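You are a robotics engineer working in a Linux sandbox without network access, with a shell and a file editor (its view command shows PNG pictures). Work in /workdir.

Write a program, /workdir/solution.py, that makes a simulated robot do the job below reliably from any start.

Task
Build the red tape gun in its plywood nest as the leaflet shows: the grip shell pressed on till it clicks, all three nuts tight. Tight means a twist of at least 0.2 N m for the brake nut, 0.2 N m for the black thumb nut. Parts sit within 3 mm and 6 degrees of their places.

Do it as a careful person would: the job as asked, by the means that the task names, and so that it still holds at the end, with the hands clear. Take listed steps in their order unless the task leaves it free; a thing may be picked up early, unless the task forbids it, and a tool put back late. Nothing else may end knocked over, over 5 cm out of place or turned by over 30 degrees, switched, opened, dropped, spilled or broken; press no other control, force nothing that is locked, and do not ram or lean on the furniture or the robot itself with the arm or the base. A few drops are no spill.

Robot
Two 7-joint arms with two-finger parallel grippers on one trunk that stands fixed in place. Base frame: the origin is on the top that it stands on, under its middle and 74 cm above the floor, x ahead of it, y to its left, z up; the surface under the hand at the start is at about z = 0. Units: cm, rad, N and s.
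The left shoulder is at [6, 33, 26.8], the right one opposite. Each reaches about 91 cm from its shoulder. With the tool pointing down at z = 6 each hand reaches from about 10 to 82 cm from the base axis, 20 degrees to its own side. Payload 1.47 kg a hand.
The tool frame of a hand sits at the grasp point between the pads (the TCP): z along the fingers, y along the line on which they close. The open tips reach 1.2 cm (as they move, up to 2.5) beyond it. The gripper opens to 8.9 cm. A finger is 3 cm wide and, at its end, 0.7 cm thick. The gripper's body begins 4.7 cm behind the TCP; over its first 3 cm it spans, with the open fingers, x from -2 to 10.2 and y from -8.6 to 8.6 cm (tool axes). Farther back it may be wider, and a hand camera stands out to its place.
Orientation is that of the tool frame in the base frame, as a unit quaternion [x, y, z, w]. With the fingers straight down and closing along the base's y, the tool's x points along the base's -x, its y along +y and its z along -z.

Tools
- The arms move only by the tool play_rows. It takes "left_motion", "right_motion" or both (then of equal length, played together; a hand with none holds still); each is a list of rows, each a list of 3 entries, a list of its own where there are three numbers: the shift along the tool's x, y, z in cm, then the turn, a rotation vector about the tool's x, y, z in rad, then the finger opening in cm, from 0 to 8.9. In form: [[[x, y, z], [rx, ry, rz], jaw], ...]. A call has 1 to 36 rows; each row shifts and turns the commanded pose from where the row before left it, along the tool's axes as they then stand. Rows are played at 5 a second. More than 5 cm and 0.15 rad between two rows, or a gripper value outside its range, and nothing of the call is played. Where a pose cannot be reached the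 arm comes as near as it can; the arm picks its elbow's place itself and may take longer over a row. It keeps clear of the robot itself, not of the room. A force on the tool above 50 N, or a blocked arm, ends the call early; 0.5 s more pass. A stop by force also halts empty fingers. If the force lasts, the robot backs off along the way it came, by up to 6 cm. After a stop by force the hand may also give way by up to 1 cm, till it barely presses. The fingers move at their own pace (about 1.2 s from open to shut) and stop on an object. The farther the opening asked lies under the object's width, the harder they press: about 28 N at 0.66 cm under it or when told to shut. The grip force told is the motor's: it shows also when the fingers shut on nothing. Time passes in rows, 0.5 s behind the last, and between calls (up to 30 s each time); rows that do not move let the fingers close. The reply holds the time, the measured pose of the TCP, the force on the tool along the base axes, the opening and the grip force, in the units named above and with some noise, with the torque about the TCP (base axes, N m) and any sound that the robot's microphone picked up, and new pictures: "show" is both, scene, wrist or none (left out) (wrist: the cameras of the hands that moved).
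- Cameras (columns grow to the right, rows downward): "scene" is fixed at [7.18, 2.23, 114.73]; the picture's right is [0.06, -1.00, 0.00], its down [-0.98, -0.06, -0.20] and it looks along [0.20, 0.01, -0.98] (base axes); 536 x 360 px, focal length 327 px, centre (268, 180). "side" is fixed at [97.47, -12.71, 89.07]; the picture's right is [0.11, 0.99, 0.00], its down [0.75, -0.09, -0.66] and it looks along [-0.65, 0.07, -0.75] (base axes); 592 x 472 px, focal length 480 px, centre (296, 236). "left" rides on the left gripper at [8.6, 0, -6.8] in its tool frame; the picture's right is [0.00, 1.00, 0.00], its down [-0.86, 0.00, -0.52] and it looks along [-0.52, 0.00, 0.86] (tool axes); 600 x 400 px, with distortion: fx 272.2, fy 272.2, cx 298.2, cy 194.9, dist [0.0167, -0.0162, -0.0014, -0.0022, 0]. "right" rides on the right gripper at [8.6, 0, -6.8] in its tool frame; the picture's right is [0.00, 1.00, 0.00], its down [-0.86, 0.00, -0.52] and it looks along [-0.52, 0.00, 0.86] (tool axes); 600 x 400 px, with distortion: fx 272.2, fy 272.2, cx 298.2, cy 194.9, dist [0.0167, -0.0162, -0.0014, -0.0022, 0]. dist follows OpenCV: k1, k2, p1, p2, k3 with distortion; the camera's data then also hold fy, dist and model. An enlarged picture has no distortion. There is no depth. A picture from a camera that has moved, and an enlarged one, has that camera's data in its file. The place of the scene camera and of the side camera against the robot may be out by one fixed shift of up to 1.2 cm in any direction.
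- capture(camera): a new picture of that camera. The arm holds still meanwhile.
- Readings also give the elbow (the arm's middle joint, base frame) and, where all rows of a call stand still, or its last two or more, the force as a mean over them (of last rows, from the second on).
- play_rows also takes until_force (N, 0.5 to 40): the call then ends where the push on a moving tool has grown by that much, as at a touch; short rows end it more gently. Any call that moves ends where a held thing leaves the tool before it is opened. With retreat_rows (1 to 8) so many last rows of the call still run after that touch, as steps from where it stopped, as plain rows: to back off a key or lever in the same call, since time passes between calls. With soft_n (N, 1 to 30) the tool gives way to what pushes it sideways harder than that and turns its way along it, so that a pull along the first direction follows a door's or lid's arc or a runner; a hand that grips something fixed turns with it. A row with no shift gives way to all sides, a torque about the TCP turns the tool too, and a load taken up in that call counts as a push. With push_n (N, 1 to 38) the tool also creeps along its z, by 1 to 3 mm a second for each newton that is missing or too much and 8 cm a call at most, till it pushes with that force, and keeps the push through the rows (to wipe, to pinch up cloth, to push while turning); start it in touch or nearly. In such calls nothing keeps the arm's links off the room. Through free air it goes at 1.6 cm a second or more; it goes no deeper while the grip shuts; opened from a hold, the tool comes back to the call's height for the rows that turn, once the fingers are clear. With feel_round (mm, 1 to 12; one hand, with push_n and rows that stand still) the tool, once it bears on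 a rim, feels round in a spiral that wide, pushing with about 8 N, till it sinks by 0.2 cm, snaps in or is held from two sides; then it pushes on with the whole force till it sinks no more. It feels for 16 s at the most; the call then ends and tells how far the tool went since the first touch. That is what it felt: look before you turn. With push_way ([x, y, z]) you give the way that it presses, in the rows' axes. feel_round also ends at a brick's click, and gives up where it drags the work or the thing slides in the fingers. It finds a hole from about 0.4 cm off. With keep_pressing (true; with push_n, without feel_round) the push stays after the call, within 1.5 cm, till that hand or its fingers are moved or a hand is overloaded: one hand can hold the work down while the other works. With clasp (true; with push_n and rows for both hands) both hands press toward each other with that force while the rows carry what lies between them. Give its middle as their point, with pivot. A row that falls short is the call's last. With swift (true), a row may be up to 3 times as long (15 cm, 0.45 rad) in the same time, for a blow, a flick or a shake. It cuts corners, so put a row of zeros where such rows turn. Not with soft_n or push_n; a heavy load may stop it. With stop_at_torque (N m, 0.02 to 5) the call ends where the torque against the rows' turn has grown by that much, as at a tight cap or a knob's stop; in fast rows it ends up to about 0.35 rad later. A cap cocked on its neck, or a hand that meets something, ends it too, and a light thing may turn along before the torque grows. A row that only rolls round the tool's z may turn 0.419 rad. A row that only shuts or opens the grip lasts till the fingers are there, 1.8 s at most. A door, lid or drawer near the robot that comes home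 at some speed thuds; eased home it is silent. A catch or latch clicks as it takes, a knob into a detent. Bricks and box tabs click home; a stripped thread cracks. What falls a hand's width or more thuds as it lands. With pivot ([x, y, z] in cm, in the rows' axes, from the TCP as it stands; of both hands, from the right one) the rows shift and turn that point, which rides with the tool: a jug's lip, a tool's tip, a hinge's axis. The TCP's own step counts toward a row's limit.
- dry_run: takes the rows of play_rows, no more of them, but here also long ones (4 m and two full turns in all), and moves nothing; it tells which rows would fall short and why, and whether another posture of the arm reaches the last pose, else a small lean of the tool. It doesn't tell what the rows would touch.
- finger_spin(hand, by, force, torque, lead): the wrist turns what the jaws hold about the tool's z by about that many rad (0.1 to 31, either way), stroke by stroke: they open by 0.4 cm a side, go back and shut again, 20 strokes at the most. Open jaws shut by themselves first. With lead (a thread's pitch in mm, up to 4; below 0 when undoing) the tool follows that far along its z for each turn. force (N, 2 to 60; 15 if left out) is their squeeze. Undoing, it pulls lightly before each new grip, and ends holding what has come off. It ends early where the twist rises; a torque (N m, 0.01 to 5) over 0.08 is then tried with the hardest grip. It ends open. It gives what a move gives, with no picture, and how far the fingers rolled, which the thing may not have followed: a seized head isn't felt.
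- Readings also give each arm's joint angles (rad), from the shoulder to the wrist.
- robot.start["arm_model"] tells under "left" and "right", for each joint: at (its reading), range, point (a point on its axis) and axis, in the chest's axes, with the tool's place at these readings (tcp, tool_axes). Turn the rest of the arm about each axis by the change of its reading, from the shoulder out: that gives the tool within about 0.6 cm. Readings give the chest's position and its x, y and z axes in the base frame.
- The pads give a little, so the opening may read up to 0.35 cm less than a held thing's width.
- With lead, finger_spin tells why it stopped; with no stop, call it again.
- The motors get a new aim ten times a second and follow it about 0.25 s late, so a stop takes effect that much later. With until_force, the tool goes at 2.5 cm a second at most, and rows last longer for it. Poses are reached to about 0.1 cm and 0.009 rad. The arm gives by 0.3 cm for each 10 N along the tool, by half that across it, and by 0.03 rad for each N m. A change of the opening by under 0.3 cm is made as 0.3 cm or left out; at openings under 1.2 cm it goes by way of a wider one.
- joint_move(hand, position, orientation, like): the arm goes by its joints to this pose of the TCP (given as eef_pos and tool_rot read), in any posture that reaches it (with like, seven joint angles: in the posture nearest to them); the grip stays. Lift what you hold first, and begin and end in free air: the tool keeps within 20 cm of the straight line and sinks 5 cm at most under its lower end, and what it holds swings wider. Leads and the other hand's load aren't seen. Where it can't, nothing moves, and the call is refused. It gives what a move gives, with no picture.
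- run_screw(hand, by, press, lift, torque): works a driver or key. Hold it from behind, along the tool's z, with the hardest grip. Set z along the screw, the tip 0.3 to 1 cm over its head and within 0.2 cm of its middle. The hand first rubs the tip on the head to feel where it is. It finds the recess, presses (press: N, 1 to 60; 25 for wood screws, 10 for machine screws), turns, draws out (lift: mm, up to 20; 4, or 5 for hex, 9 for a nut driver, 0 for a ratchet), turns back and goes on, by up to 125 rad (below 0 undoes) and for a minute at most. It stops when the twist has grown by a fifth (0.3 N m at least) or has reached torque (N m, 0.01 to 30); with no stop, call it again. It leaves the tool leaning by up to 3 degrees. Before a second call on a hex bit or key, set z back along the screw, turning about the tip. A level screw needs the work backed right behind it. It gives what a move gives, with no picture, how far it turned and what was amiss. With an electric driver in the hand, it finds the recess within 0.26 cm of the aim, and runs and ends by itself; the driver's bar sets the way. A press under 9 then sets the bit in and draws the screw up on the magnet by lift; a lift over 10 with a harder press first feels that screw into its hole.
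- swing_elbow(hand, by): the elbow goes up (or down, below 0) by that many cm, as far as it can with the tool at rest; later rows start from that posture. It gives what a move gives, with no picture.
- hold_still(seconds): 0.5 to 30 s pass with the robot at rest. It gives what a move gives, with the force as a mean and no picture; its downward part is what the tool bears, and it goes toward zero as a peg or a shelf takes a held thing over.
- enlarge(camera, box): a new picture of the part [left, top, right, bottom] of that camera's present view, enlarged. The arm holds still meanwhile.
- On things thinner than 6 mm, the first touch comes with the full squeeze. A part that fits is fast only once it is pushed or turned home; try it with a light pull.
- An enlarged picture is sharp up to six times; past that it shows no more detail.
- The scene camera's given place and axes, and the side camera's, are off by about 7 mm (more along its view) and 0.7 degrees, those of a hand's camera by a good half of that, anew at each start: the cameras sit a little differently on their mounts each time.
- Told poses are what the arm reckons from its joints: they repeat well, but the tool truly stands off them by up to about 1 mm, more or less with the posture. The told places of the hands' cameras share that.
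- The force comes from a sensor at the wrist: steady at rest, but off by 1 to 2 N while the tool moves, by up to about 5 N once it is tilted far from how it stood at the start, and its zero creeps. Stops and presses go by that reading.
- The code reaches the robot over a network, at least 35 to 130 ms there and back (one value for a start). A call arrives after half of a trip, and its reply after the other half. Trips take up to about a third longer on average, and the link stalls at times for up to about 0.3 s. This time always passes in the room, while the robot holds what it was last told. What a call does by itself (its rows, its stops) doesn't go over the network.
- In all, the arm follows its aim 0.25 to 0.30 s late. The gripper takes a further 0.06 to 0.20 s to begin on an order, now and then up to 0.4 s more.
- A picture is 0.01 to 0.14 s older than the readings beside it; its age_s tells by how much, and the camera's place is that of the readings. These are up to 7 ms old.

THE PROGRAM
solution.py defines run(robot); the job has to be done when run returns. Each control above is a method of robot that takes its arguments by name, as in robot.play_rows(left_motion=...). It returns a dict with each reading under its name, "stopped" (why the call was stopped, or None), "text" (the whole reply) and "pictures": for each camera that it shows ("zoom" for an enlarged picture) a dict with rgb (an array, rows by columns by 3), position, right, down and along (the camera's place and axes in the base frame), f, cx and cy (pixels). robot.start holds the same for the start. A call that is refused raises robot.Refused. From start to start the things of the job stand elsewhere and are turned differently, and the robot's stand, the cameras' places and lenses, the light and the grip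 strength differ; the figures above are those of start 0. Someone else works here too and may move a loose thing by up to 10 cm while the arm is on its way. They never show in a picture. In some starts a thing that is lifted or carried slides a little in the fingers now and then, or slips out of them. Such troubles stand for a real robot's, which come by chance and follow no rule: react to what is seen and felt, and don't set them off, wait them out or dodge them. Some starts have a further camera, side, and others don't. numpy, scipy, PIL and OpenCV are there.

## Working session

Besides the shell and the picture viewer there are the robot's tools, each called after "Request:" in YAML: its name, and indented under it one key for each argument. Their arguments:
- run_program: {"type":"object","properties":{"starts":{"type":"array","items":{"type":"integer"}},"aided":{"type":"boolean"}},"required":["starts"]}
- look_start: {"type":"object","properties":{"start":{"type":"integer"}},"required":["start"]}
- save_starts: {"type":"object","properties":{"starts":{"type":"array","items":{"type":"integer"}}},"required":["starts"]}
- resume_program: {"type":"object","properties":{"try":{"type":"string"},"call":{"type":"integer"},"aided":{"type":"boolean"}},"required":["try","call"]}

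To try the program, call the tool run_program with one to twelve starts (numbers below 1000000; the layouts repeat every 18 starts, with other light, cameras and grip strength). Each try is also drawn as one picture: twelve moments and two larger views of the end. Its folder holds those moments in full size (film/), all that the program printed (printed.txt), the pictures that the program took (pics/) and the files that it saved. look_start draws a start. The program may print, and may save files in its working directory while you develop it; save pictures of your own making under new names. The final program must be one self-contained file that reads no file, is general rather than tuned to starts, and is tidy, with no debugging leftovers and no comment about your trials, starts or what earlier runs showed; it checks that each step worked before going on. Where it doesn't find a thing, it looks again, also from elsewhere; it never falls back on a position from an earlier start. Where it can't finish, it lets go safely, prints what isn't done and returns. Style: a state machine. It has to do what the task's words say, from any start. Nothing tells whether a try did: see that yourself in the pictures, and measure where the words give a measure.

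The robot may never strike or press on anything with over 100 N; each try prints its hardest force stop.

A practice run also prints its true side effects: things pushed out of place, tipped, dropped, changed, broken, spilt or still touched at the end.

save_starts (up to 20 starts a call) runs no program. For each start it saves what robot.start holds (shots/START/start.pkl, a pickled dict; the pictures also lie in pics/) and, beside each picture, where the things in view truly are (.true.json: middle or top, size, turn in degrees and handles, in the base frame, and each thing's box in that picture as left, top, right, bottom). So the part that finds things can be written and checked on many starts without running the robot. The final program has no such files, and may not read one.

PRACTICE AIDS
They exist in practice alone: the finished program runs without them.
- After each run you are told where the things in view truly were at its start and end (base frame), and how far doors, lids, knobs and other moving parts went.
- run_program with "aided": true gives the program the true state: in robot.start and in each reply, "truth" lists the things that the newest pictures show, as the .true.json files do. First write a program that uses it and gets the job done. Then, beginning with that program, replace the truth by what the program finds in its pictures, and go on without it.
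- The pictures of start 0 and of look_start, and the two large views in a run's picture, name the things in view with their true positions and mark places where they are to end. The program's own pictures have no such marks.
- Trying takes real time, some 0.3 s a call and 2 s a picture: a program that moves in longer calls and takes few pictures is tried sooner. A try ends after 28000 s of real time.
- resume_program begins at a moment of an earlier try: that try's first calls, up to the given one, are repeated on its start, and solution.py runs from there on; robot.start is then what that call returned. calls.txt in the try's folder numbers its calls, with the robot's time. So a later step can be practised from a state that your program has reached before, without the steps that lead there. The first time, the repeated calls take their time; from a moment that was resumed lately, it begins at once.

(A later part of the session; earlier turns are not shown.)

```bash
cd /workdir; cat dev/src/10_geom.py dev/src/20_frame.py dev/src/25_parts.py
```

```text
import contextlib
import functools
import itertools
import math
from dataclasses import dataclass

import cv2
import numpy as np
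from scipy.optimize import least_squares
from scipy.spatial.transform import Rotation

UP = np.array([0.0, 0.0, 1.0])
FULL_TURN = 2 * math.pi


# ---------------------------------------------------------------- poses (4 x 4 matrices, cm)

def pose(rotation=None, position=(0.0, 0.0, 0.0)):
    result = np.eye(4)
    if rotation is not None:
        result[:3, :3] = rotation
    result[:3, 3] = position
    return result


def shift(x=0.0, y=0.0, z=0.0):
    return pose(None, (x, y, z))


def turn(x=0.0, y=0.0, z=0.0):
    return pose(cv2.Rodrigues(np.array([x, y, z], float))[0])


def twist(values):
    """The pose of three shifts and a rotation vector."""
    return shift(*values[:3]) @ turn(*values[3:6])


def inverse(a):
    return pose(a[:3, :3].T, -a[:3, :3].T @ a[:3, 3])


def place(a, points):
    return np.asarray(points, float) @ a[:3, :3].T + a[:3, 3]


def rotation_between(a, b):
    """The rotation vector from pose a to pose b, in a's axes."""
    return Rotation.from_matrix(a[:3, :3].T @ b[:3, :3]).as_rotvec()


def angle_between(a, b):
    return float(np.linalg.norm(rotation_between(a, b)))


def distance(a, b):
    return float(np.linalg.norm(a[:3, 3] - b[:3, 3]))


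def blend(a, b, share):
    turned = a @ turn(*(share * rotation_between(a, b)))
    return pose(turned[:3, :3], (1 - share) * a[:3, 3] + share * b[:3, 3])


def in_steps(waypoints, step, swing):
    """The poses after the first waypoint, at most step and swing apart."""
    poses = []
    for a, b in zip(waypoints, waypoints[1:]):
        count = math.ceil(max(distance(a, b) / step, angle_between(a, b) / swing) - 1e-6)
        poses += [blend(a, b, (index + 1) / count) for index in range(count)]
    return poses or waypoints[-1:]


def heading(a):
    return math.atan2(a[1, 0], a[0, 0])


def wrap(angle):
    return (angle + math.pi) % FULL_TURN - math.pi


def lean(a):
    """How far a pose's z is off the vertical."""
    return math.acos(min(1.0, max(-1.0, a[2, 2])))


def unit(vectors):
    vectors = np.asarray(vectors, float)
    return vectors / np.maximum(np.linalg.norm(vectors, axis=-1, keepdims=True), 1e-9)


def ring(centre, radius, count=16):
    angles = np.arange(count) * FULL_TURN / count
    return np.asarray(centre, float) + radius * np.c_[np.cos(angles), np.sin(angles)]


def rectangle(x0, x1, y0, y1):
    return np.array([[x0, y0], [x1, y0], [x1, y1], [x0, y1]], float)


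def stadium(half_span, radius, count=7):
    """The outline round two circles at y = +-half_span."""
    angles = np.linspace(0, math.pi, count)
    end = np.c_[radius * np.cos(angles), half_span + radius * np.sin(angles)]
    return np.vstack([end, -end])


def strip(a, b, width):
    """The outline of a wall from a to b."""
    a, b = np.asarray(a, float), np.asarray(b, float)
    side = unit([a[1] - b[1], b[0] - a[0]]) * width / 2
    return np.array([a - side, b - side, b + side, a + side])


def at_height(outline, z):
    return np.c_[outline, np.full(len(outline), z)]


# ---------------------------------------------------------------- shapes

class Shape:
    """A rigid thing: edges that a camera can see, and convex blocks that hide and collide."""

    def __init__(self, spacing=0.25):
        self.spacing = spacing
        self.points = np.zeros((0, 3))
        self.tangents = np.zeros((0, 3))
        self.red = np.zeros(0, bool)
        self.rod_points = np.zeros((0, 4))
        self.planes = np.zeros((0, 1, 4))
        self.hulls = []
        self.corners = np.zeros((0, 3))
        self.skin = np.zeros((0, 3))

    def _add_edge(self, points, tangents):
        self.points = np.vstack([self.points, points])
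        self.tangents = np.vstack([self.tangents, unit(tangents)])
        self.red = np.r_[self.red, np.zeros(len(points), bool)]
        return self

    def mark_red(self):
        """The edges so far run anticlockwise round a red face."""
        self.red[:] = True
        return self

    def _steps(self, length, least=1):
        count = max(least, round(length / self.spacing))
        return (np.arange(count) + 0.5) / count

    def line(self, a, b):
        a, b = np.asarray(a, float), np.asarray(b, float)
        steps = self._steps(np.linalg.norm(b - a))[:, None]
        return self._add_edge(a + steps * (b - a), np.tile(b - a, (len(steps), 1)))

    def path(self, outline, z, closed=True):
        corners = at_height(outline, z)
        for a, b in list(zip(corners, np.roll(corners, -1, 0)))[:None if closed else -1]:
            self.line(a, b)
        return self

    def circle(self, centre, radius, z, start=0.0, sweep=FULL_TURN):
        angles = start + sweep * self._steps(radius * sweep, round(2 * sweep))
        outward = np.c_[np.cos(angles), np.sin(angles)]
        return self._add_edge(at_height(np.asarray(centre) + radius * outward, z),
                              at_height(outward[:, ::-1] * [-1, 1], 0.0))

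    def rod(self, centre, radius, z0, z1):
        """The two sides of an upright cylinder, whose places depend on the viewer."""
        heights = z0 + (z1 - z0) * self._steps((z1 - z0) / 1.5)
        rows = [[*centre, z, side * radius] for z in heights for side in (-1, 1)]
        self.rod_points = np.vstack([self.rod_points, rows])
        return self

    def block(self, outline, z0, z1):
        """An upright convex prism; the outline runs anticlockwise."""
        outline = np.asarray(outline, float)
        normals = unit((np.roll(outline, -1, 0) - outline)[:, ::-1] * [1, -1])
        sides = np.c_[normals, np.zeros(len(outline)), -(normals * outline).sum(1)]
        planes = np.vstack([sides, [0, 0, 1, -z1], [0, 0, -1, z0]])
        faces = max(len(planes), self.planes.shape[1])
        self.planes = np.array([np.resize(block, (faces, 4)) for block in (*self.planes, planes)])
        bottom, top = at_height(outline, z0), at_height(outline, z1)
        self.hulls.append(np.vstack([bottom, top]))
        self.corners = np.vstack(self.hulls)
        for a, b in (*zip(top, bottom), *zip(top, np.roll(top, 1, 0))):
            count = math.ceil(np.linalg.norm(b - a) / max(0.8, 2 * self.spacing))
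            self.skin = np.vstack([self.skin, np.linspace(a, b, count, endpoint=False)])
        return self

    def cylinder(self, centre, radius, z0, z1):
        self.circle(centre, radius, z0).circle(centre, radius, z1).rod(centre, radius, z0, z1)
        return self.block(ring(centre, radius), z0, z1)

    def inside(self):
        """Some points spread through the blocks."""
        points = np.random.default_rng(0).uniform(self.corners.min(0), self.corners.max(0), (3000, 3))
        return points[self.gap(points) < -0.02][:80]

    def edges(self, eye):
        """Edge points, tangents and red marks for a viewer at eye, hidden ones included."""
        axis, radius = self.rod_points[:, :3], self.rod_points[:, 3:]
        toward = (eye - axis) * [1, 1, 0]
        sine = np.clip(radius / np.maximum(np.linalg.norm(toward, axis=1, keepdims=True), 1e-6), -1, 1)
        toward = unit(toward)
        sides = axis + radius * (sine * toward + np.sqrt(1 - sine ** 2) * np.cross(UP, toward))
        return (np.vstack([self.points, sides]), np.vstack([self.tangents, np.tile(UP, (len(sides), 1))]),
                np.r_[self.red, np.zeros(len(sides), bool)])

    def hides(self, points, eye, margin=-0.015):
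        """Which points lie behind one of the blocks, grown by margin, as seen from eye."""
        normals, offsets = self.planes[..., :3], self.planes[..., 3:] - margin
        near = normals @ points.T + offsets
        change = near - (normals @ eye)[..., None] - offsets
        share = near / np.where(np.abs(change) < 1e-9, 1e-9, change)
        enter = np.where(change > -1e-9, share, 0.0).max(1)
        leave = np.where(change > -1e-9, 1.0, share).min(1)
        return (np.maximum(enter, 0.0) < np.minimum(leave, 1.0)).any(0)

    def gap(self, points):
        """For each point, no more than its distance from the blocks; negative inside."""
        return (self.planes[..., :3] @ points.T + self.planes[..., 3:]).max(1).min(0)


# ---------------------------------------------------------------- the frame and its nest
# The frame's axes: the origin is on the table under the spindle, y runs along the grip, z is up.

FRAME_TOP = 1.2
NEST_TOP = 1.4
NEST_OUTLINE = rectangle(-4.97, 14.78, -8.88, 20.25)
GRIP_MIDDLE, GRIP_TOP, STUD_SPAN = (1.2, 12.5), 2.6, 3.3
SPINDLE, SPINDLE_TOP = (0.0, 0.0), 9.0
POSTS, POST_TOP = ((6.4, 6.2), (8.2, -3.6)), 7.9
ROLLER_PIN, ROLLER_PIN_TOP = (9.2, 1.2), 7.0
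GUIDE_PINS, WIPER_PINS, THIN_PIN_TOP = ((8.4, 4.6), (10.6, 3.8)), ((10.8, -1.4), (11.4, -3.0)), 5.2
FRAME_OUTLINE = np.array([
    [2.09, -1.62], [6.33, -2.4], [6.86, -2.72], [7.22, -4.11], [7.64, -4.55], [8.26, -4.7], [11.69, -4.06],
    [12.26, -3.68], [12.51, -3.08], [11.7, 3.85], [11.52, 4.35], [11.01, 4.82], [7.46, 6.85], [6.81, 7.31],
    [3.02, 8.26]])


def frame_shape():
    shape = Shape(0.2)
    shape.path(FRAME_OUTLINE, FRAME_TOP, closed=False).line((-0.07, 7.09, FRAME_TOP), (-0.8, 2.53, FRAME_TOP))
    shape.circle(SPINDLE, 2.57, FRAME_TOP, 1.95, 3.55).mark_red()
    for a, b in zip(FRAME_OUTLINE[:-1], FRAME_OUTLINE[1:]):
        beside = 0.3 * unit([b[1] - a[1], a[0] - b[0]])
        shape.block(strip(a + beside, b + beside, 0.36), 1.0, NEST_TOP)
    shape.path(stadium(4.13, 1.57, 13) + GRIP_MIDDLE, GRIP_TOP)
    shape.block(stadium(4.1, 1.6) + GRIP_MIDDLE, FRAME_TOP, GRIP_TOP)
    for along in (-STUD_SPAN, STUD_SPAN):
        stud = np.add(GRIP_MIDDLE, (0, along))
        shape.circle(stud, 0.29, 3.48).block(ring(stud, 0.35, 8), GRIP_TOP, 3.4)
    pins = [(SPINDLE, 0.4, SPINDLE_TOP), (ROLLER_PIN, 0.3, ROLLER_PIN_TOP)]
    pins += [(post, 0.3, POST_TOP) for post in POSTS]
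    pins += [(pin, 0.2, THIN_PIN_TOP) for pin in GUIDE_PINS + WIPER_PINS]
    for centre, radius, top in pins:
        shape.circle(centre, radius - 0.1, top).rod(centre, radius, FRAME_TOP + 0.2, top - 0.3)
        shape.block(ring(centre, radius, 8), FRAME_TOP, top - 0.1)
    return shape


def nest_shape():
    shape = Shape(0.5).path(NEST_OUTLINE, NEST_TOP - 0.02)
    for screw in ((9.0, -7.59), (-3.68, -7.59), (-3.68, 18.94)):
        shape.circle(screw, 0.39, NEST_TOP + 0.07)
    for x0, x1, y0, y1 in ((4.0, 14.78, 9.0, 20.25), (-4.97, -3.4, -8.88, 20.25), (-4.97, 14.78, -8.88, -5.4)):
        shape.block(rectangle(x0, x1, y0, y1), 0.0, NEST_TOP - 0.04)
    return shape.block(NEST_OUTLINE, 0.0, FRAME_TOP - 0.1)


# ---------------------------------------------------------------- the parts
# A part's origin is the middle of its (first) hole on its underside; z is up when it is fitted.

UPRIGHT, ON_SIDE, UPSIDE_DOWN = pose(), turn(x=math.pi / 2), turn(x=math.pi)


@dataclass(eq=False)
class Grip:
    """A way to pinch a part: the tool's axes at the point between the pads, and how far the tips go past it.

    The pads bear on the stretch bearing of the z of these axes, at places stagger apart along x, and may sit
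    up to slack off. play is how much wider the fingers come. A grip that is not exact only serves to move the part.
    It is of no use while its z points more steeply up than the sine most_upward.
    """
    axes: np.ndarray
    width: float
    depth: float
    bearing: tuple
    stagger: float = 0.0
    slack: float = 1.0
    play: float = 1.2
    exact: bool = True
    most_upward: float = 2.0


@dataclass
class Colour:
    """Bounds of the hue, the saturation, the brightness, and the share of a thing that has this colour."""
    hue: tuple = (-9.0, 9.0)
    saturation: tuple = (-1.0, 9.0)
    brightness: tuple = (-9.0, 9.0)
    share: tuple = (0.4, 1.0)

    def likeness(self, view):
        result = 1.0
        for tint, (low, high) in zip(view.tints, (self.hue, self.saturation, self.brightness)):
            result = result * np.clip(0.5 + np.minimum(tint - low, high - tint) / 0.15, 0.0, 1.0)
        return result


RED = Colour((-0.8, -0.25), (0.3, 9.0))
GREEN = Colour((0.8, 2.4), (0.18, 9.0))
BLUE = Colour((2.8, 3.9), (0.15, 9.0), share=(0.1, 1.0))
YELLOW = Colour((0.2, 0.55), (0.75, 9.0), share=(0.62, 1.0))
BRASS_CORE = Colour((0.2, 0.55), (0.7, 9.0), share=(0.04, 0.6))
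WOOD = Colour((-0.05, 0.3), (0.33, 0.75))
CREAM = Colour((-0.15, 0.45), (0.05, 0.33), share=(0.3, 1.0))
ANY_COLOUR = Colour()
BLACK = Colour(saturation=(-1.0, 0.3), brightness=(-9.0, -0.2))


@dataclass(eq=False)
class Kind:
    """A kind of thing.

    It looks the same after a turn by period about its z (0: after any turn), and upside down if two_way.
    perch is the height of the rest it is supplied on; attitudes are the ways in which it can lie, if not upright.
    clarity is the score that a right fit in a close view usually gets.
    """
    name: str
    shape: Shape
    colour: Colour = None
    period: float = FULL_TURN
    grips: tuple = ()
    two_way: bool = False
    perch: float = 0.0
    attitudes: tuple = ()
    clarity: float = 0.6

    def __post_init__(self):
        low, high = self.shape.corners.min(0), self.shape.corners.max(0)
        self.middle = (low + high) / 2
        self.radius = float(np.linalg.norm(self.shape.corners - self.middle, axis=1).max())

    def resting(self, attitude=UPRIGHT, floor=0.0):
        """The pose in this attitude with the middle over the origin and the foot on the floor."""
        where = pose(attitude[:3, :3]) @ shift(*-self.middle)
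        return shift(z=floor - place(where, self.shape.corners)[:, 2].min()) @ where


@dataclass(eq=False)
class Thing:
    kind: Kind
    where: np.ndarray

    @property
    def centre(self):
        return place(self.where, self.kind.middle)

    @property
    def corners(self):
        return place(self.where, self.kind.shape.corners)


def grip_on(spot, across, width, heights, **more):
    """A grip from above; heights are the two ends of the side that it bears on, and where the tips go."""
    low, high, tips = heights
    across, middle = unit([*across, 0.0]), (max(low, tips) + high) / 2
    axes = pose(np.c_[np.cross(UP, across), across, -UP], (*spot, middle))
    return Grip(axes, width, middle - tips, (middle - high, middle - low), **more)


def grips_round(width, heights, offset=0.0, **more):
    """Grips from every side of a round part, offset from its axis where they take its wall."""
    return tuple(grip_on(offset * way, way, width, heights, **more) for way in ring((0, 0), 1.0, 24))


def grips_across(spot, way, width, heights, **more):
    return tuple(grip_on(spot, side * np.array(way), width, heights, **more) for side in (1, -1))


def grips_by_ends(radius, height, spot=(0.0, 0.0)):
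    """Grips on the top and the underside of a part that lies on its side."""
    return tuple(Grip(shift(*spot, height / 2) @ side, height, radius, (-radius, radius), exact=False)
                 for side in (ON_SIDE, inverse(ON_SIDE)))


def tube_kind(name, colour, radius, hole, height, grips, **more):
    shape = Shape(min(0.2, radius / 4)).cylinder((0, 0), radius, 0.0, height)
    shape.circle((0, 0), hole, height).circle((0, 0), hole, 0.0)
    if more.get("attitudes"):
        grips += grips_by_ends(radius, height)
    return Kind(name, shape, colour, 0.0, grips, two_way=True, **more)


def nut_kind(name, colour, hole):
    outward = ring((0, 0), 1.0, 72)
    lobes = 0.07 * np.cos(np.arange(72) * FULL_TURN / 6)[:, None] * outward
    shape = Shape(0.12).path(1.19 * outward + lobes, 1.5).path(1.25 * outward + lobes, 0.34)
    shape.block(ring((0, 0), 1.17), 0.34, 1.48).block(ring((0, 0), 0.75, 8), 0.0, 0.34)
    shape.circle((0, 0), 0.75, 1.5).circle((0, 0), hole, 1.5)
    shape.circle((0, 0), 0.75, 0.0).circle((0, 0), hole, 0.0)
    grips = grips_round(2.58, (0.34, 1.5, 0.25)) + grips_by_ends(0.75, 1.5)
    return Kind(name, shape, colour, FULL_TURN / 12, grips, attitudes=(ON_SIDE, UPSIDE_DOWN))


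def blade_kind(name, colour, span, bend, tip, slants):
    """Two tubes, span apart and joined by a web, with a bent tail on the second; it lies on either side at a slant."""
    height, shape = 5.0, Shape(0.15)
    for centre in ((0, 0), (span, 0)):
        shape.cylinder(centre, 0.55, 0.0, height).circle(centre, 0.25, height).circle(centre, 0.25, 0.0)
    root = np.array([span, 0]) + 0.53 * unit(np.subtract(bend, (span, 0)))
    for wall in (strip((0.53, 0), (span - 0.53, 0), 0.25), strip(root, bend, 0.17), strip(bend, tip, 0.17)):
        shape.block(wall, 0.0, height)
        for z in (0.0, height):
            shape.path(wall[:2], z, closed=False).path(wall[2:], z, closed=False)
    shape.rod(tip, 0.085, 0.0, height)
    grips = grips_across((span / 2, 0), (0, 1), 1.1, (0.0, height, 3.0), slack=1.35 - span / 2)
    for angle in np.arange(-3, 4) * 0.2:
        ways = turn(z=angle)[:2, :2]
        along, aside = tip @ ways
        if abs(aside) < 1.8:
            grips += grips_across(ways @ ((along - 0.47) / 2, aside / 2), ways[:, 0], along + 0.63, (0.0, height, 2.2),
                                  stagger=aside, exact=False)
    grips += grips_by_ends(0.55, height, (span / 2, 0))
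    sides = (ON_SIDE @ turn(z=slants[0]), inverse(ON_SIDE) @ turn(z=slants[1]))
    return Kind(name, shape, colour, FULL_TURN, grips, attitudes=(*sides, UPSIDE_DOWN))


def shell_kind():
    top, foot, body = (stadium(4.1, *more)[::-1, ::-1] for more in ((1.56, 13), (1.7, 13), (1.66,)))
    shape = Shape(0.25).path(top, 1.75).path(foot, 0.05).block(body, 0.05, 1.7)
    shape.circle((STUD_SPAN, 0), 0.4, 0.0).circle((-STUD_SPAN, 0), 0.4, 0.0)
    grips = ()
    for spot in ((0.0, 0.0), (2.0, 0.0), (-2.0, 0.0), (3.7, 0.0), (-3.7, 0.0)):
        grips += grips_across(spot, (0, 1), 3.4, (0.0, 1.6, 0.4), exact=abs(spot[0]) < 3.0)
        grips += grips_by_ends(1.5, 1.75, spot)
    return Kind("grip shell", shape, BLACK, math.pi, grips, attitudes=(UPSIDE_DOWN, ON_SIDE), clarity=0.42)


def plate_kind():
    outline = np.array([
        [-3.01, 6.06], [-3.37, 5.92], [-3.68, 5.64], [-3.85, 5.28], [-3.87, 4.76], [-3.45, 2.45], [-2.92, 1.43],
        [-2.52, 0.12], [-2.4, -1.31], [-2.52, -2.5], [-2.11, -4.8], [-1.95, -5.34], [-1.55, -5.74], [-1.2, -5.87],
        [-0.79, -5.88], [2.39, -5.28], [2.69, -5.17], [3.01, -4.94], [3.26, -4.59], [3.32, -3.97], [2.56, 2.55],
        [2.38, 3.12], [1.91, 3.59], [-2.47, 6.04], [-2.68, 6.08]])
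    shape = Shape(0.2).path(outline, 0.3)
    for hole, radius in ((POSTS[0], 0.36), (POSTS[1], 0.36), (ROLLER_PIN, 0.39)):
        shape.circle(np.subtract(hole, ROLLER_PIN), radius, 0.3)
    shape.block(outline[[0, 3, 5, 6, 20, 22]], 0.0, 0.28).block(outline[[6, 8, 11, 14, 17, 19, 20]], 0.0, 0.28)
    grips = grips_across((0.2, -0.3), (0.993, 0.116), 5.4, (0.0, 0.3, -0.35), slack=0.0)
    grips += grips_across((0.275, -2.17), (0.993, 0.116), 5.6, (0.0, 0.3, -0.35), exact=False)
    return Kind("side plate", shape, RED, FULL_TURN, grips, perch=1.2, attitudes=(UPSIDE_DOWN,))


def hub_kind():
    shape = Shape(0.25).circle((0, 0), 4.3, 0.15).block(ring((0, 0), 4.3), 0.0, 0.13)
    shape.cylinder((0, 0), 3.66, 0.15, 2.95).circle((0, 0), 3.52, 2.95)
    shape.circle((0, 0), 1.1, 4.0).circle((0, 0), 0.45, 4.0).rod((0, 0), 1.1, 3.0, 4.0)
    shape.block(ring((0, 0), 1.1), 2.95, 4.0)
    shape.circle((0, 0), 0.45, 0.0)
    grips = grips_round(2.2, (3.0, 4.0, 3.15), slack=0.0) + grips_round(7.32, (0.15, 2.95, 1.6), slack=0.0)
    grips += tuple(Grip(turn(z=spin), 8.6, 1.5, (0.0, 0.15), exact=False, most_upward=0.5)
                   for spin in np.arange(24) * FULL_TURN / 24)
    return Kind("tape hub", shape, BLACK, 0.0, grips, attitudes=(turn(x=2.9), turn(x=1.79)), clarity=0.42)


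def roll_kind():
    height, outer, inner = 4.8, ring((0, 0), 4.6), ring((0, 0), 3.87)
    shape = Shape(0.3).rod((0, 0), 4.6, 0.0, height)
    for radius in (4.6, 4.01, 3.8):
        shape.circle((0, 0), radius, height).circle((0, 0), radius, 0.0)
    for index in range(len(outer)):
        shape.block([inner[index - 1], outer[index - 1], outer[index], inner[index]], 0.0, height)
    grips = grips_round(1.11, (0.0, height, 3.3), offset=4.05, slack=0.0) + grips_by_ends(4.6, height)
    return Kind("tape roll", shape, BLUE, 0.0, grips, two_way=True, attitudes=(ON_SIDE,))


def board_kind():
    shape = Shape(0.4).path(BOARD_OUTLINE, BOARD_TOP).block(BOARD_OUTLINE, 0.0, BOARD_TOP - 0.02)
    for peg in ((8.7, 6.5), (8.7, 0.5), (8.7, -5.95), (-0.3, 6.0), (1.2, -1.45), (-8.3, 0.1)):
        shape.block(ring(peg, 0.22, 6), BOARD_TOP, 2.4)
    for pedestal, radius, rim in (((-8.3, 6.0), 1.2, 1.8), ((-8.3, -5.75), 0.8, 1.1)):
        shape.block(ring(pedestal, radius, 8), BOARD_TOP, 1.75).circle(pedestal, rim, 2.2)
    return Kind("peg board", shape, WOOD, math.pi)


def plate_rest_kind():
    shape = Shape(0.4).block(rectangle(-0.4, 0.4, -2.55, 2.55), 0.0, 1.15)
    for bar in (rectangle(-3.9, 3.9, 2.55, 3.3), rectangle(-3.9, 3.9, -3.3, -2.55)):
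        shape.block(bar, 0.0, 1.15)
    return Kind("plate rest", shape)


def leaflet_kind():
    """The leaflet on its stand; its own y is up and its z runs along its foot."""
    foot, top, half = (0.0, 0.1), (13.9, 26.3), 21.0
    corners = [(*foot, -half), (*foot, half), (*top, half), (*top, -half)]
    shape = Shape(0.8).block([(0.05, 0.0), (19.3, 0.0), (14.0, 26.3)], -half, half)
    for a, b in zip(corners, corners[1:] + corners[:1]):
        shape.line(a, b)
    return Kind("leaflet", shape)


def next_bench_kind():
    """The space to keep out of on the right of this job's area, from the frame's middle: the next job stands there."""
    shape = Shape(1.0).block(rectangle(-14.0, 6.0, -100.0, -SIDEWAYS - 1.0), 0.0, 8.5)
    return Kind("next bench", shape.block(rectangle(12.0, 34.0, -100.0, -SIDEWAYS - 9.0), 0.0, 27.0))


SIDEWAYS = 49.0
LYING = (ON_SIDE, turn(x=1.19))
BOARD_OUTLINE, BOARD_TOP = rectangle(-11.75, 11.75, -9.5, 9.5), 1.0
SHELL = shell_kind()
WIPER = blade_kind("tape wiper", GREEN, 1.709, (3.73, -0.24), (6.17, 0.04), (-0.11, 0.09))
GUIDE = blade_kind("tape guide", ANY_COLOUR, 2.341, (3.39, -0.76), (3.91, -1.73), (0.31, 0.0))
ROLLER = tube_kind("rubber roller", ANY_COLOUR, 1.4, 0.35, 5.0, grips_round(2.8, (0.0, 5.0, 3.0), play=1.0),
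                   attitudes=LYING)
SLEEVE = tube_kind("spacer sleeve", CREAM, 0.65, 0.35, 5.2, grips_round(1.3, (0.0, 5.2, 3.2)), attitudes=LYING)
PLATE = plate_kind()
THUMB_NUT = nut_kind("black thumb nut", BRASS_CORE, 0.33)
PAD = tube_kind("brake pad", CREAM, 1.8, 0.45, 0.4, grips_round(3.6, (0.0, 0.4, -0.2)), perch=1.8)
HUB = hub_kind()
ROLL = roll_kind()
SPRING = tube_kind("brake spring", ANY_COLOUR, 0.68, 0.52, 1.2, grips_round(1.36, (0.0, 1.2, 0.2)),
                   attitudes=(ON_SIDE,), clarity=0.55)
WASHER = tube_kind("brass washer", YELLOW, 1.1, 0.45, 0.4, grips_round(2.2, (0.0, 0.4, -0.2)), perch=1.8)
BRAKE_NUT = nut_kind("brake nut", YELLOW, 0.43)
FRAME = Kind("frame", frame_shape(), RED)
NEST = Kind("nest", nest_shape())
BOARD = board_kind()
PLATE_REST = plate_rest_kind()
LEAFLET = leaflet_kind()
NEXT_BENCH = next_bench_kind()
```

```bash
cd /workdir; cat dev/src/30_view.py dev/src/35_fit.py dev/src/37_search.py
```

```text
# ---------------------------------------------------------------- pictures and edge fitting

REDNESS = np.array([1.0, -1.5, 0.5])
DIRECTIONS = 8


def in_sight(points, eye, things):
    """Which points are not behind one of the things, as seen from eye."""
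    seen = np.ones(len(points), bool)
    rays = unit(points - eye)
    for thing in things:
        near = seen & (np.linalg.norm(np.cross(rays, thing.centre - eye), axis=1) < thing.kind.radius)
        if near.any():
            back = inverse(thing.where)
            seen[near] = ~thing.kind.shape.hides(place(back, points[near]), place(back, eye))
    return seen


class View:
    """An undistorted picture, the pose of its camera, and the hand and things that may stand in its way."""

    def __init__(self, picture, camera, hand, things):
        self.camera, self.hand, self.things = camera, hand, things
        self.focal = picture["f"]
        self.centre = np.array([picture["cx"], picture["cy"]]) - 0.5
        self.rgb = cv2.GaussianBlur(picture["rgb"].astype(np.float32), (0, 0), 0.9)
        sharp = self.rgb - 0.6 * cv2.GaussianBlur(self.rgb, (0, 0), 2.5)
        self.slopes = (cv2.Sobel(sharp, -1, 1, 0, scale=0.125), cv2.Sobel(sharp, -1, 0, 1, scale=0.125))
        self.noise = max(0.2, float(np.median(np.linalg.norm(self.slopes[0][::3, ::3], axis=2))))
        self.responses = {}

    def tints(self):
        """Per pixel: the hue, the saturation and the brightness against the grey table."""
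        logs = np.log(self.rgb + 8.0)
        chroma = np.stack([logs[..., 0] - logs[..., 2], 2 * logs[..., 1] - logs[..., 0] - logs[..., 2]], -1)
        chroma *= np.float32([1.0, 0.577])
        grey = np.linalg.norm(chroma, axis=2) < 0.25
        if grey.any():
            chroma -= np.median(chroma[grey], axis=0)
        light = logs.mean(2)
        hue = (np.arctan2(chroma[..., 1], chroma[..., 0]) + 1.5) % FULL_TURN - 1.5
        return hue, np.linalg.norm(chroma, axis=2), light - np.median(light)

    def edge_field(self):
        """Per pixel: an edge's strength (0 to 1), and that times the cosine and sine of twice its direction."""
        uu, uv, vv = ((a * b).sum(2) for a, b in itertools.combinations_with_replacement(self.slopes, 2))
        return np.array([uu + vv, uu - vv, 2 * uv]) / (uu + vv + (3 * self.noise) ** 2)

    def unexplained(self, floor):
        """Per pixel: 0 where a known thing shows, else 1; of things no higher than floor, only the rims count."""
        mask = np.ones(self.rgb.shape[:2], np.float32)
        for thing in (self.hand, *self.things):
            for hull in thing.kind.shape.hulls:
                points = place(thing.where, hull)
                outline = cv2.convexHull(np.clip(self.project(points), -5000, 5000).astype(np.int32))
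                cv2.polylines(mask, [outline], True, 0.0, 7)
                if points[:, 2].max() > floor:
                    cv2.fillConvexPoly(mask, outline, 0.0)
        return mask

    def edge_response(self, pixels, normals, tolerance):
        """How much more than round about there is an edge of these normals within tolerance (px) of the pixels."""
        size = max(1, round(tolerance))
        if size not in self.responses:
            _, cosine, sine = self.edge_field
            disc = cv2.getStructuringElement(cv2.MORPH_ELLIPSE, (2 * size - 1, 2 * size - 1))
            layers = []
            for angle in np.arange(DIRECTIONS) * FULL_TURN / DIRECTIONS:
                layer = cv2.dilate(np.maximum(0, cosine * math.cos(angle) + sine * math.sin(angle)) ** 2, disc)
                layer -= cv2.blur(layer, (6 * size + 9, 6 * size + 9))
                layers.append(np.pad(np.round(100 * layer).astype(np.int8), 1))
            self.responses[size] = np.array(layers)
        layers = self.responses[size]
        direction = np.round(np.arctan2(normals[:, 1], normals[:, 0]) * DIRECTIONS / math.pi).astype(int) % DIRECTIONS
        index = np.clip(pixels + 1.5, 0, np.array(layers.shape[:0:-1]) - 1).astype(int)
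        return layers[direction, index[..., 1], index[..., 0]] * np.float32(0.01)

    def project(self, points):
        local = place(inverse(self.camera), points)
        return self.centre + self.focal * local[..., :2] / np.maximum(local[..., 2:], 0.5)

    def pixels_per_cm(self, point):
        return self.focal / max(1.0, float(place(inverse(self.camera), point)[2]))

    def contains(self, pixels, border=3):
        height, width = self.rgb.shape[:2]
        return ((pixels >= border) & (pixels < [width - border, height - border])).all(-1)

    def sees(self, points, skip=None):
        """Which points are in the picture and not behind anything other than the shape skip."""
        seen = self.contains(self.project(points))
        blockers = [thing for thing in (self.hand, *self.things) if thing.kind.shape is not skip]
        seen[seen] = in_sight(points[seen], self.camera[:3, 3], blockers)
        return seen

    def visible_edges(self, shape, where, blocked=True):
        """The shape's edge points that show (own frame), their pixels, picture normals and red marks."""
        eye = place(inverse(where), self.camera[:3, 3])
        points, tangents, red = shape.edges(eye)
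        keep = ~shape.hides(points, eye)
        if blocked:
            keep &= self.sees(place(where, points), skip=shape)
        points, tangents = points[keep], tangents[keep]
        pixels = self.project(place(where, points))
        along = unit(self.project(place(where, points + 0.01 * tangents)) - pixels)
        return points, pixels, along[:, ::-1] * [1, -1], red[keep]

    def sample(self, image, pixels):
        pixels = pixels.astype(np.float32)
        return cv2.remap(image, pixels[..., 0], pixels[..., 1], cv2.INTER_LINEAR,
                         borderMode=cv2.BORDER_REPLICATE)

    def edges_across(self, pixels, normals, red, reach, count=4):
        """The strongest picture edges along each normal: their offsets (px) and strengths (0 to 1)."""
        steps = np.arange(-math.ceil(reach) - 1, math.ceil(reach) + 2)
        line = pixels[:, None] + steps[:, None] * normals[:, None]
        aside = 1.5 * (normals[:, ::-1] * [1, -1])[:, None]
        du, dv = (sum(self.sample(slope, line + k * aside) for k in (-1, 0, 1)) / 3 for slope in self.slopes)
        nu, nv = normals[:, 0, None, None], normals[:, 1, None, None]
        rise = du * nu + dv * nv
        across = np.linalg.norm(rise, axis=2)
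        level = across - np.linalg.norm(du * nv - dv * nu, axis=2)
        across[red] = level[red] = rise[red] @ REDNESS
        before, here, after = across[:, :-2], across[:, 1:-1], across[:, 2:]
        level = np.where((here >= before) & (here > after), level[:, 1:-1], 0.0)
        level = np.where(level > np.maximum(self.noise, 0.12 * level.max(1, keepdims=True)), level, 0.0)
        offsets = steps[1:-1] + 0.5 * (before - after) / np.minimum(before - 2 * here + after, -1e-6)
        best = np.argsort(-level, axis=1)[:, :count]
        level = np.take_along_axis(level, best, 1)
        offsets = np.where(level > 0, np.take_along_axis(offsets, best, 1), 1e3)
        return offsets, level ** 2 / (level ** 2 + (3 * self.noise) ** 2)


class Match:
    """A shape's edges paired with the picture edges near them in one view."""

    def __init__(self, view, shape, where, reach):
        self.view = view
        self.points, self.pixels, self.normals, red = view.visible_edges(shape, where)
        self.scale = view.pixels_per_cm(place(where, shape.corners.mean(0)))
        if len(self.points):
            self.offsets, self.strengths = view.edges_across(self.pixels, self.normals, red,
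                                                             max(3.0, reach * self.scale))

    def moved(self, where):
        """How far (px) each edge point has gone along its normal with the shape at where."""
        return ((self.view.project(place(where, self.points)) - self.pixels) * self.normals).sum(1)

    def errors(self, moved, blur):
        """The offset of the likeliest picture edge of each point, and how far it is trusted."""
        misses = self.offsets - moved[:, None]
        trust = self.strengths / (1 + (misses / max(1.0, blur * self.scale)) ** 2) ** 2
        best = trust.argmax(1)[:, None]
        return np.take_along_axis(misses, best, 1)[:, 0], np.take_along_axis(trust, best, 1)[:, 0]


def adjust(views, shape, locate, spread, blurs, first=0.0):
    """Fit parameters (expected to be zero within spread) to a shape's edges in the views.

    locate(values, index) sets the camera of view index, if that is unknown too, and gives the shape's pose.
    The blurs (cm) tell from round to round how far off an edge may be. The second result is the share of
    the shape's edges that the pictures bear out.
    """
    spread = np.asarray(spread, float)
    values, nudges = first + np.zeros(len(spread)), 1e-5 * np.eye(len(spread))
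    trusts = []
    for blur in blurs:
        matches = [Match(view, shape, locate(values, index), 3 * blur) for index, view in enumerate(views)]
        seen = [(index, match) for index, match in enumerate(matches) if len(match.points)]
        slopes = {index: np.array([match.moved(locate(values + nudge, index)) for nudge in nudges]).T / 1e-5
                  for index, match in seen}
        step = np.zeros(len(spread))
        for _ in range(4):
            normal, pull, trusts = np.diag(spread ** -2), -values / spread ** 2, []
            for index, match in seen:
                moved = slopes[index] @ step
                miss, trust = match.errors(moved, blur)
                weight = trust / max(1.5, blur * match.scale) ** 2
                normal += slopes[index].T @ (weight[:, None] * slopes[index])
                pull += slopes[index].T @ (weight * (miss + moved))
                trusts.extend(trust)
            step = np.linalg.solve(normal, pull)
        values += step
    return values, float(np.sum(trusts)) / (len(trusts) + 15)


def fit(kind, where, views, spread, blurs=(0.2, 0.1, 0.05, 0.03), axes=None):
    """A thing's pose fitted to the views, and its score. It may shift along and turn about the given axes."""
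    pivot = pose(None if axes is None else axes[:3, :3], place(where, kind.middle))
    within = inverse(pivot) @ where
    values, score = adjust(views, kind.shape, lambda values, _: pivot @ twist(values) @ within, spread, blurs)
    return pivot @ twist(values) @ within, score


# ---------------------------------------------------------------- searching the views for a kind of thing

SEED_CELL = 0.4
STANDING = (0.3, 0.3, 0.03, 0.003, 0.003, 0.1)
LOOSE = (0.4, 0.4, 0.4, 0.15, 0.15, 0.15)


def seeds_for(kind, views, area, count):
    """The spots of the area (its two corners) where the views best show an unknown thing of the kind's colour.

    A thing has edges in several directions, unlike a shadow's border or the rim of the table.
    """
    xs, ys = (np.arange(low, high, SEED_CELL) for low, high in zip(*area))
    grid = np.stack(np.broadcast_arrays(xs[:, None], ys[None, :], kind.perch + kind.middle[2] + 0.3), -1)
    total, weight = np.zeros(grid.shape[:2]), np.full(grid.shape[:2], 0.3)
    spread = max(0.6, 0.45 * kind.radius) / SEED_CELL
    for view in views:
        pixels = view.project(grid)
        inside = view.contains(pixels)
        if inside.any():
            free = view.unexplained(0.0 if kind is BOARD else NEST_TOP)
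            layers = np.dstack([np.ones_like(free), kind.colour.likeness(view), *view.edge_field]) * free[..., None]
            layers = view.sample(cv2.blur(layers, (5, 5)), pixels) * inside[..., None]
            seen, colour, edges, cosine, sine = cv2.GaussianBlur(layers, (0, 0), spread).transpose(2, 0, 1)
            total += np.sqrt(colour * np.maximum(0.0, edges - np.hypot(cosine, sine) - 0.03 * seen))
            weight += seen
    level, seeds = total / weight, []
    while len(seeds) < count and level.max() > 0.02:
        seeds.append(grid.reshape(-1, 3)[level.argmax()] * [1, 1, 0])
        level[np.linalg.norm((grid - seeds[-1])[..., :2], axis=2) < max(2.2, kind.radius)] = 0.0
    return seeds


def best_pose(kind, rest, views, seed, reach, cell, yaws=None):
    """The best of the poses on a grid round seed, as (score, pose); rest is the pose at the origin."""
    steps = np.arange(-reach, reach + cell / 2, cell)
    offsets = np.array([(x, y, 0.0) for x in steps for y in steps])
    if yaws is None:
        period = kind.period if lean(rest) < 0.01 else FULL_TURN
        yaws = np.linspace(0, period, max(1, math.ceil(period * kind.radius / (1.5 * cell))), endpoint=False)
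    best = (-1.0, None)
    for yaw in yaws:
        where = shift(*seed) @ turn(z=yaw) @ rest
        total, weight = np.zeros(len(offsets)), 30
        for view in views:
            points, _, normals, _ = view.visible_edges(kind.shape, where)
            pick = np.linspace(0, len(points) - 1, min(len(points), 90)).astype(int)
            if len(pick) > 10:
                tolerance = 0.7 * cell * view.pixels_per_cm(seed)
                pixels = view.project(place(where, points[pick]) + offsets[:, None])
                total += view.edge_response(pixels, normals[pick], tolerance).sum(1)
                weight += len(pick)
        if total.max() / weight > best[0]:
            best = (total.max() / weight, shift(*offsets[total.argmax()]) @ where)
    return best


def has_its_colour(kind, where, views):
    """Whether as much of a thing's outline is filled with its kind's colour as should be."""
    points = place(where, kind.shape.inside)
    shares = [view.sample(kind.colour.likeness(view), view.project(points[view.sees(points, kind.shape)])[None])
              for view in views if view.sees(points, kind.shape).any()]
    return bool(shares) and kind.colour.share[0] <= np.mean(np.hstack(shares)) <= kind.colour.share[1]


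def find_at(kind, views, seed, rests, spread):
    """The best fit of a kind in one of the rests, as (score, pose), up to about spread times its radius from seed."""
    near = [view for view in views if view.contains(view.project(seed + UP), 10)]
    cell = 0.05 * kind.radius + 0.11
    trials = [best_pose(kind, rest, near, seed, 1.0 + spread * kind.radius, cell) for rest in rests]
    best = (0.0, None)
    for score, where in sorted(trials, key=lambda trial: -trial[0])[:3]:
        if score > 0.1:
            freedom = STANDING if lean(where) < 0.01 else LOOSE
            where, score = fit(kind, where, near, freedom, (cell, 0.6 * cell, 0.09, 0.07))
            if score > best[0] and has_its_colour(kind, where, near):
                best = (score, where)
    return best


def fit_leaning(kind, where, views):
    """The best fit, as (score, pose), of a thing that may lean on something in a pose not far from where."""
    best = (0.0, where)
    for _ in range(3):
        thing, trials = Thing(kind, best[1]), []
        for axis in (np.zeros(2), *ring((0, 0), 0.25, 6)):
            tipped = shift(*thing.centre[:2]) @ kind.resting(turn(*axis) @ thing.where, thing.corners[:, 2].min())
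            trials.append(fit(kind, tipped, views, LOOSE, (0.4, 0.25, 0.15, 0.09, 0.07))[::-1])
        better = max(trials, key=lambda trial: trial[0])
        if better[0] < best[0] + 0.02:
            break
        best = better
    return best[0], shift(z=max(0.0, -Thing(kind, best[1]).corners[:, 2].min())) @ best[1]


def calibrate(views, frame, mount):
    """The camera's true mount and the frame's pose that fit views from several sides, and the fit's score."""
    targets = []
    for view in views:
        _, where = best_pose(FRAME, turn(z=heading(frame)), [view], frame[:3, 3], 2.5, 0.3, (-0.03, 0.0, 0.03))
        where, _ = fit(FRAME, frame if where is None else where, [view], [1, 1, 1, 0.02, 0.02, 0.03],
                       (0.4, 0.25, 0.15, 0.08))
        targets.append(view.project(place(where, FRAME.shape.corners)))
    spread = np.array([1.0, 1.0, 0.03, 0.002, 0.002, 0.05, 0.6, 0.6, 0.6, 0.012, 0.012, 0.012])

    def locate(values, index):
        views[index].camera = views[index].hand.where @ mount @ twist(values[6:])
        return frame @ twist(values[:6])

    def misses(values):
        corners = [place(locate(values, index), FRAME.shape.corners) for index in range(len(views))]
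        pixels = [view.project(points) - target for view, points, target in zip(views, corners, targets)]
        return np.r_[np.ravel(pixels) / 10, values / spread]

    first = least_squares(misses, np.zeros(12), loss="soft_l1", x_scale=spread).x
    values, score = adjust(views, FRAME.shape, locate, spread, (0.15, 0.08, 0.05, 0.03), first)
    return mount @ twist(values[6:]), frame @ twist(values[:6]), score
```

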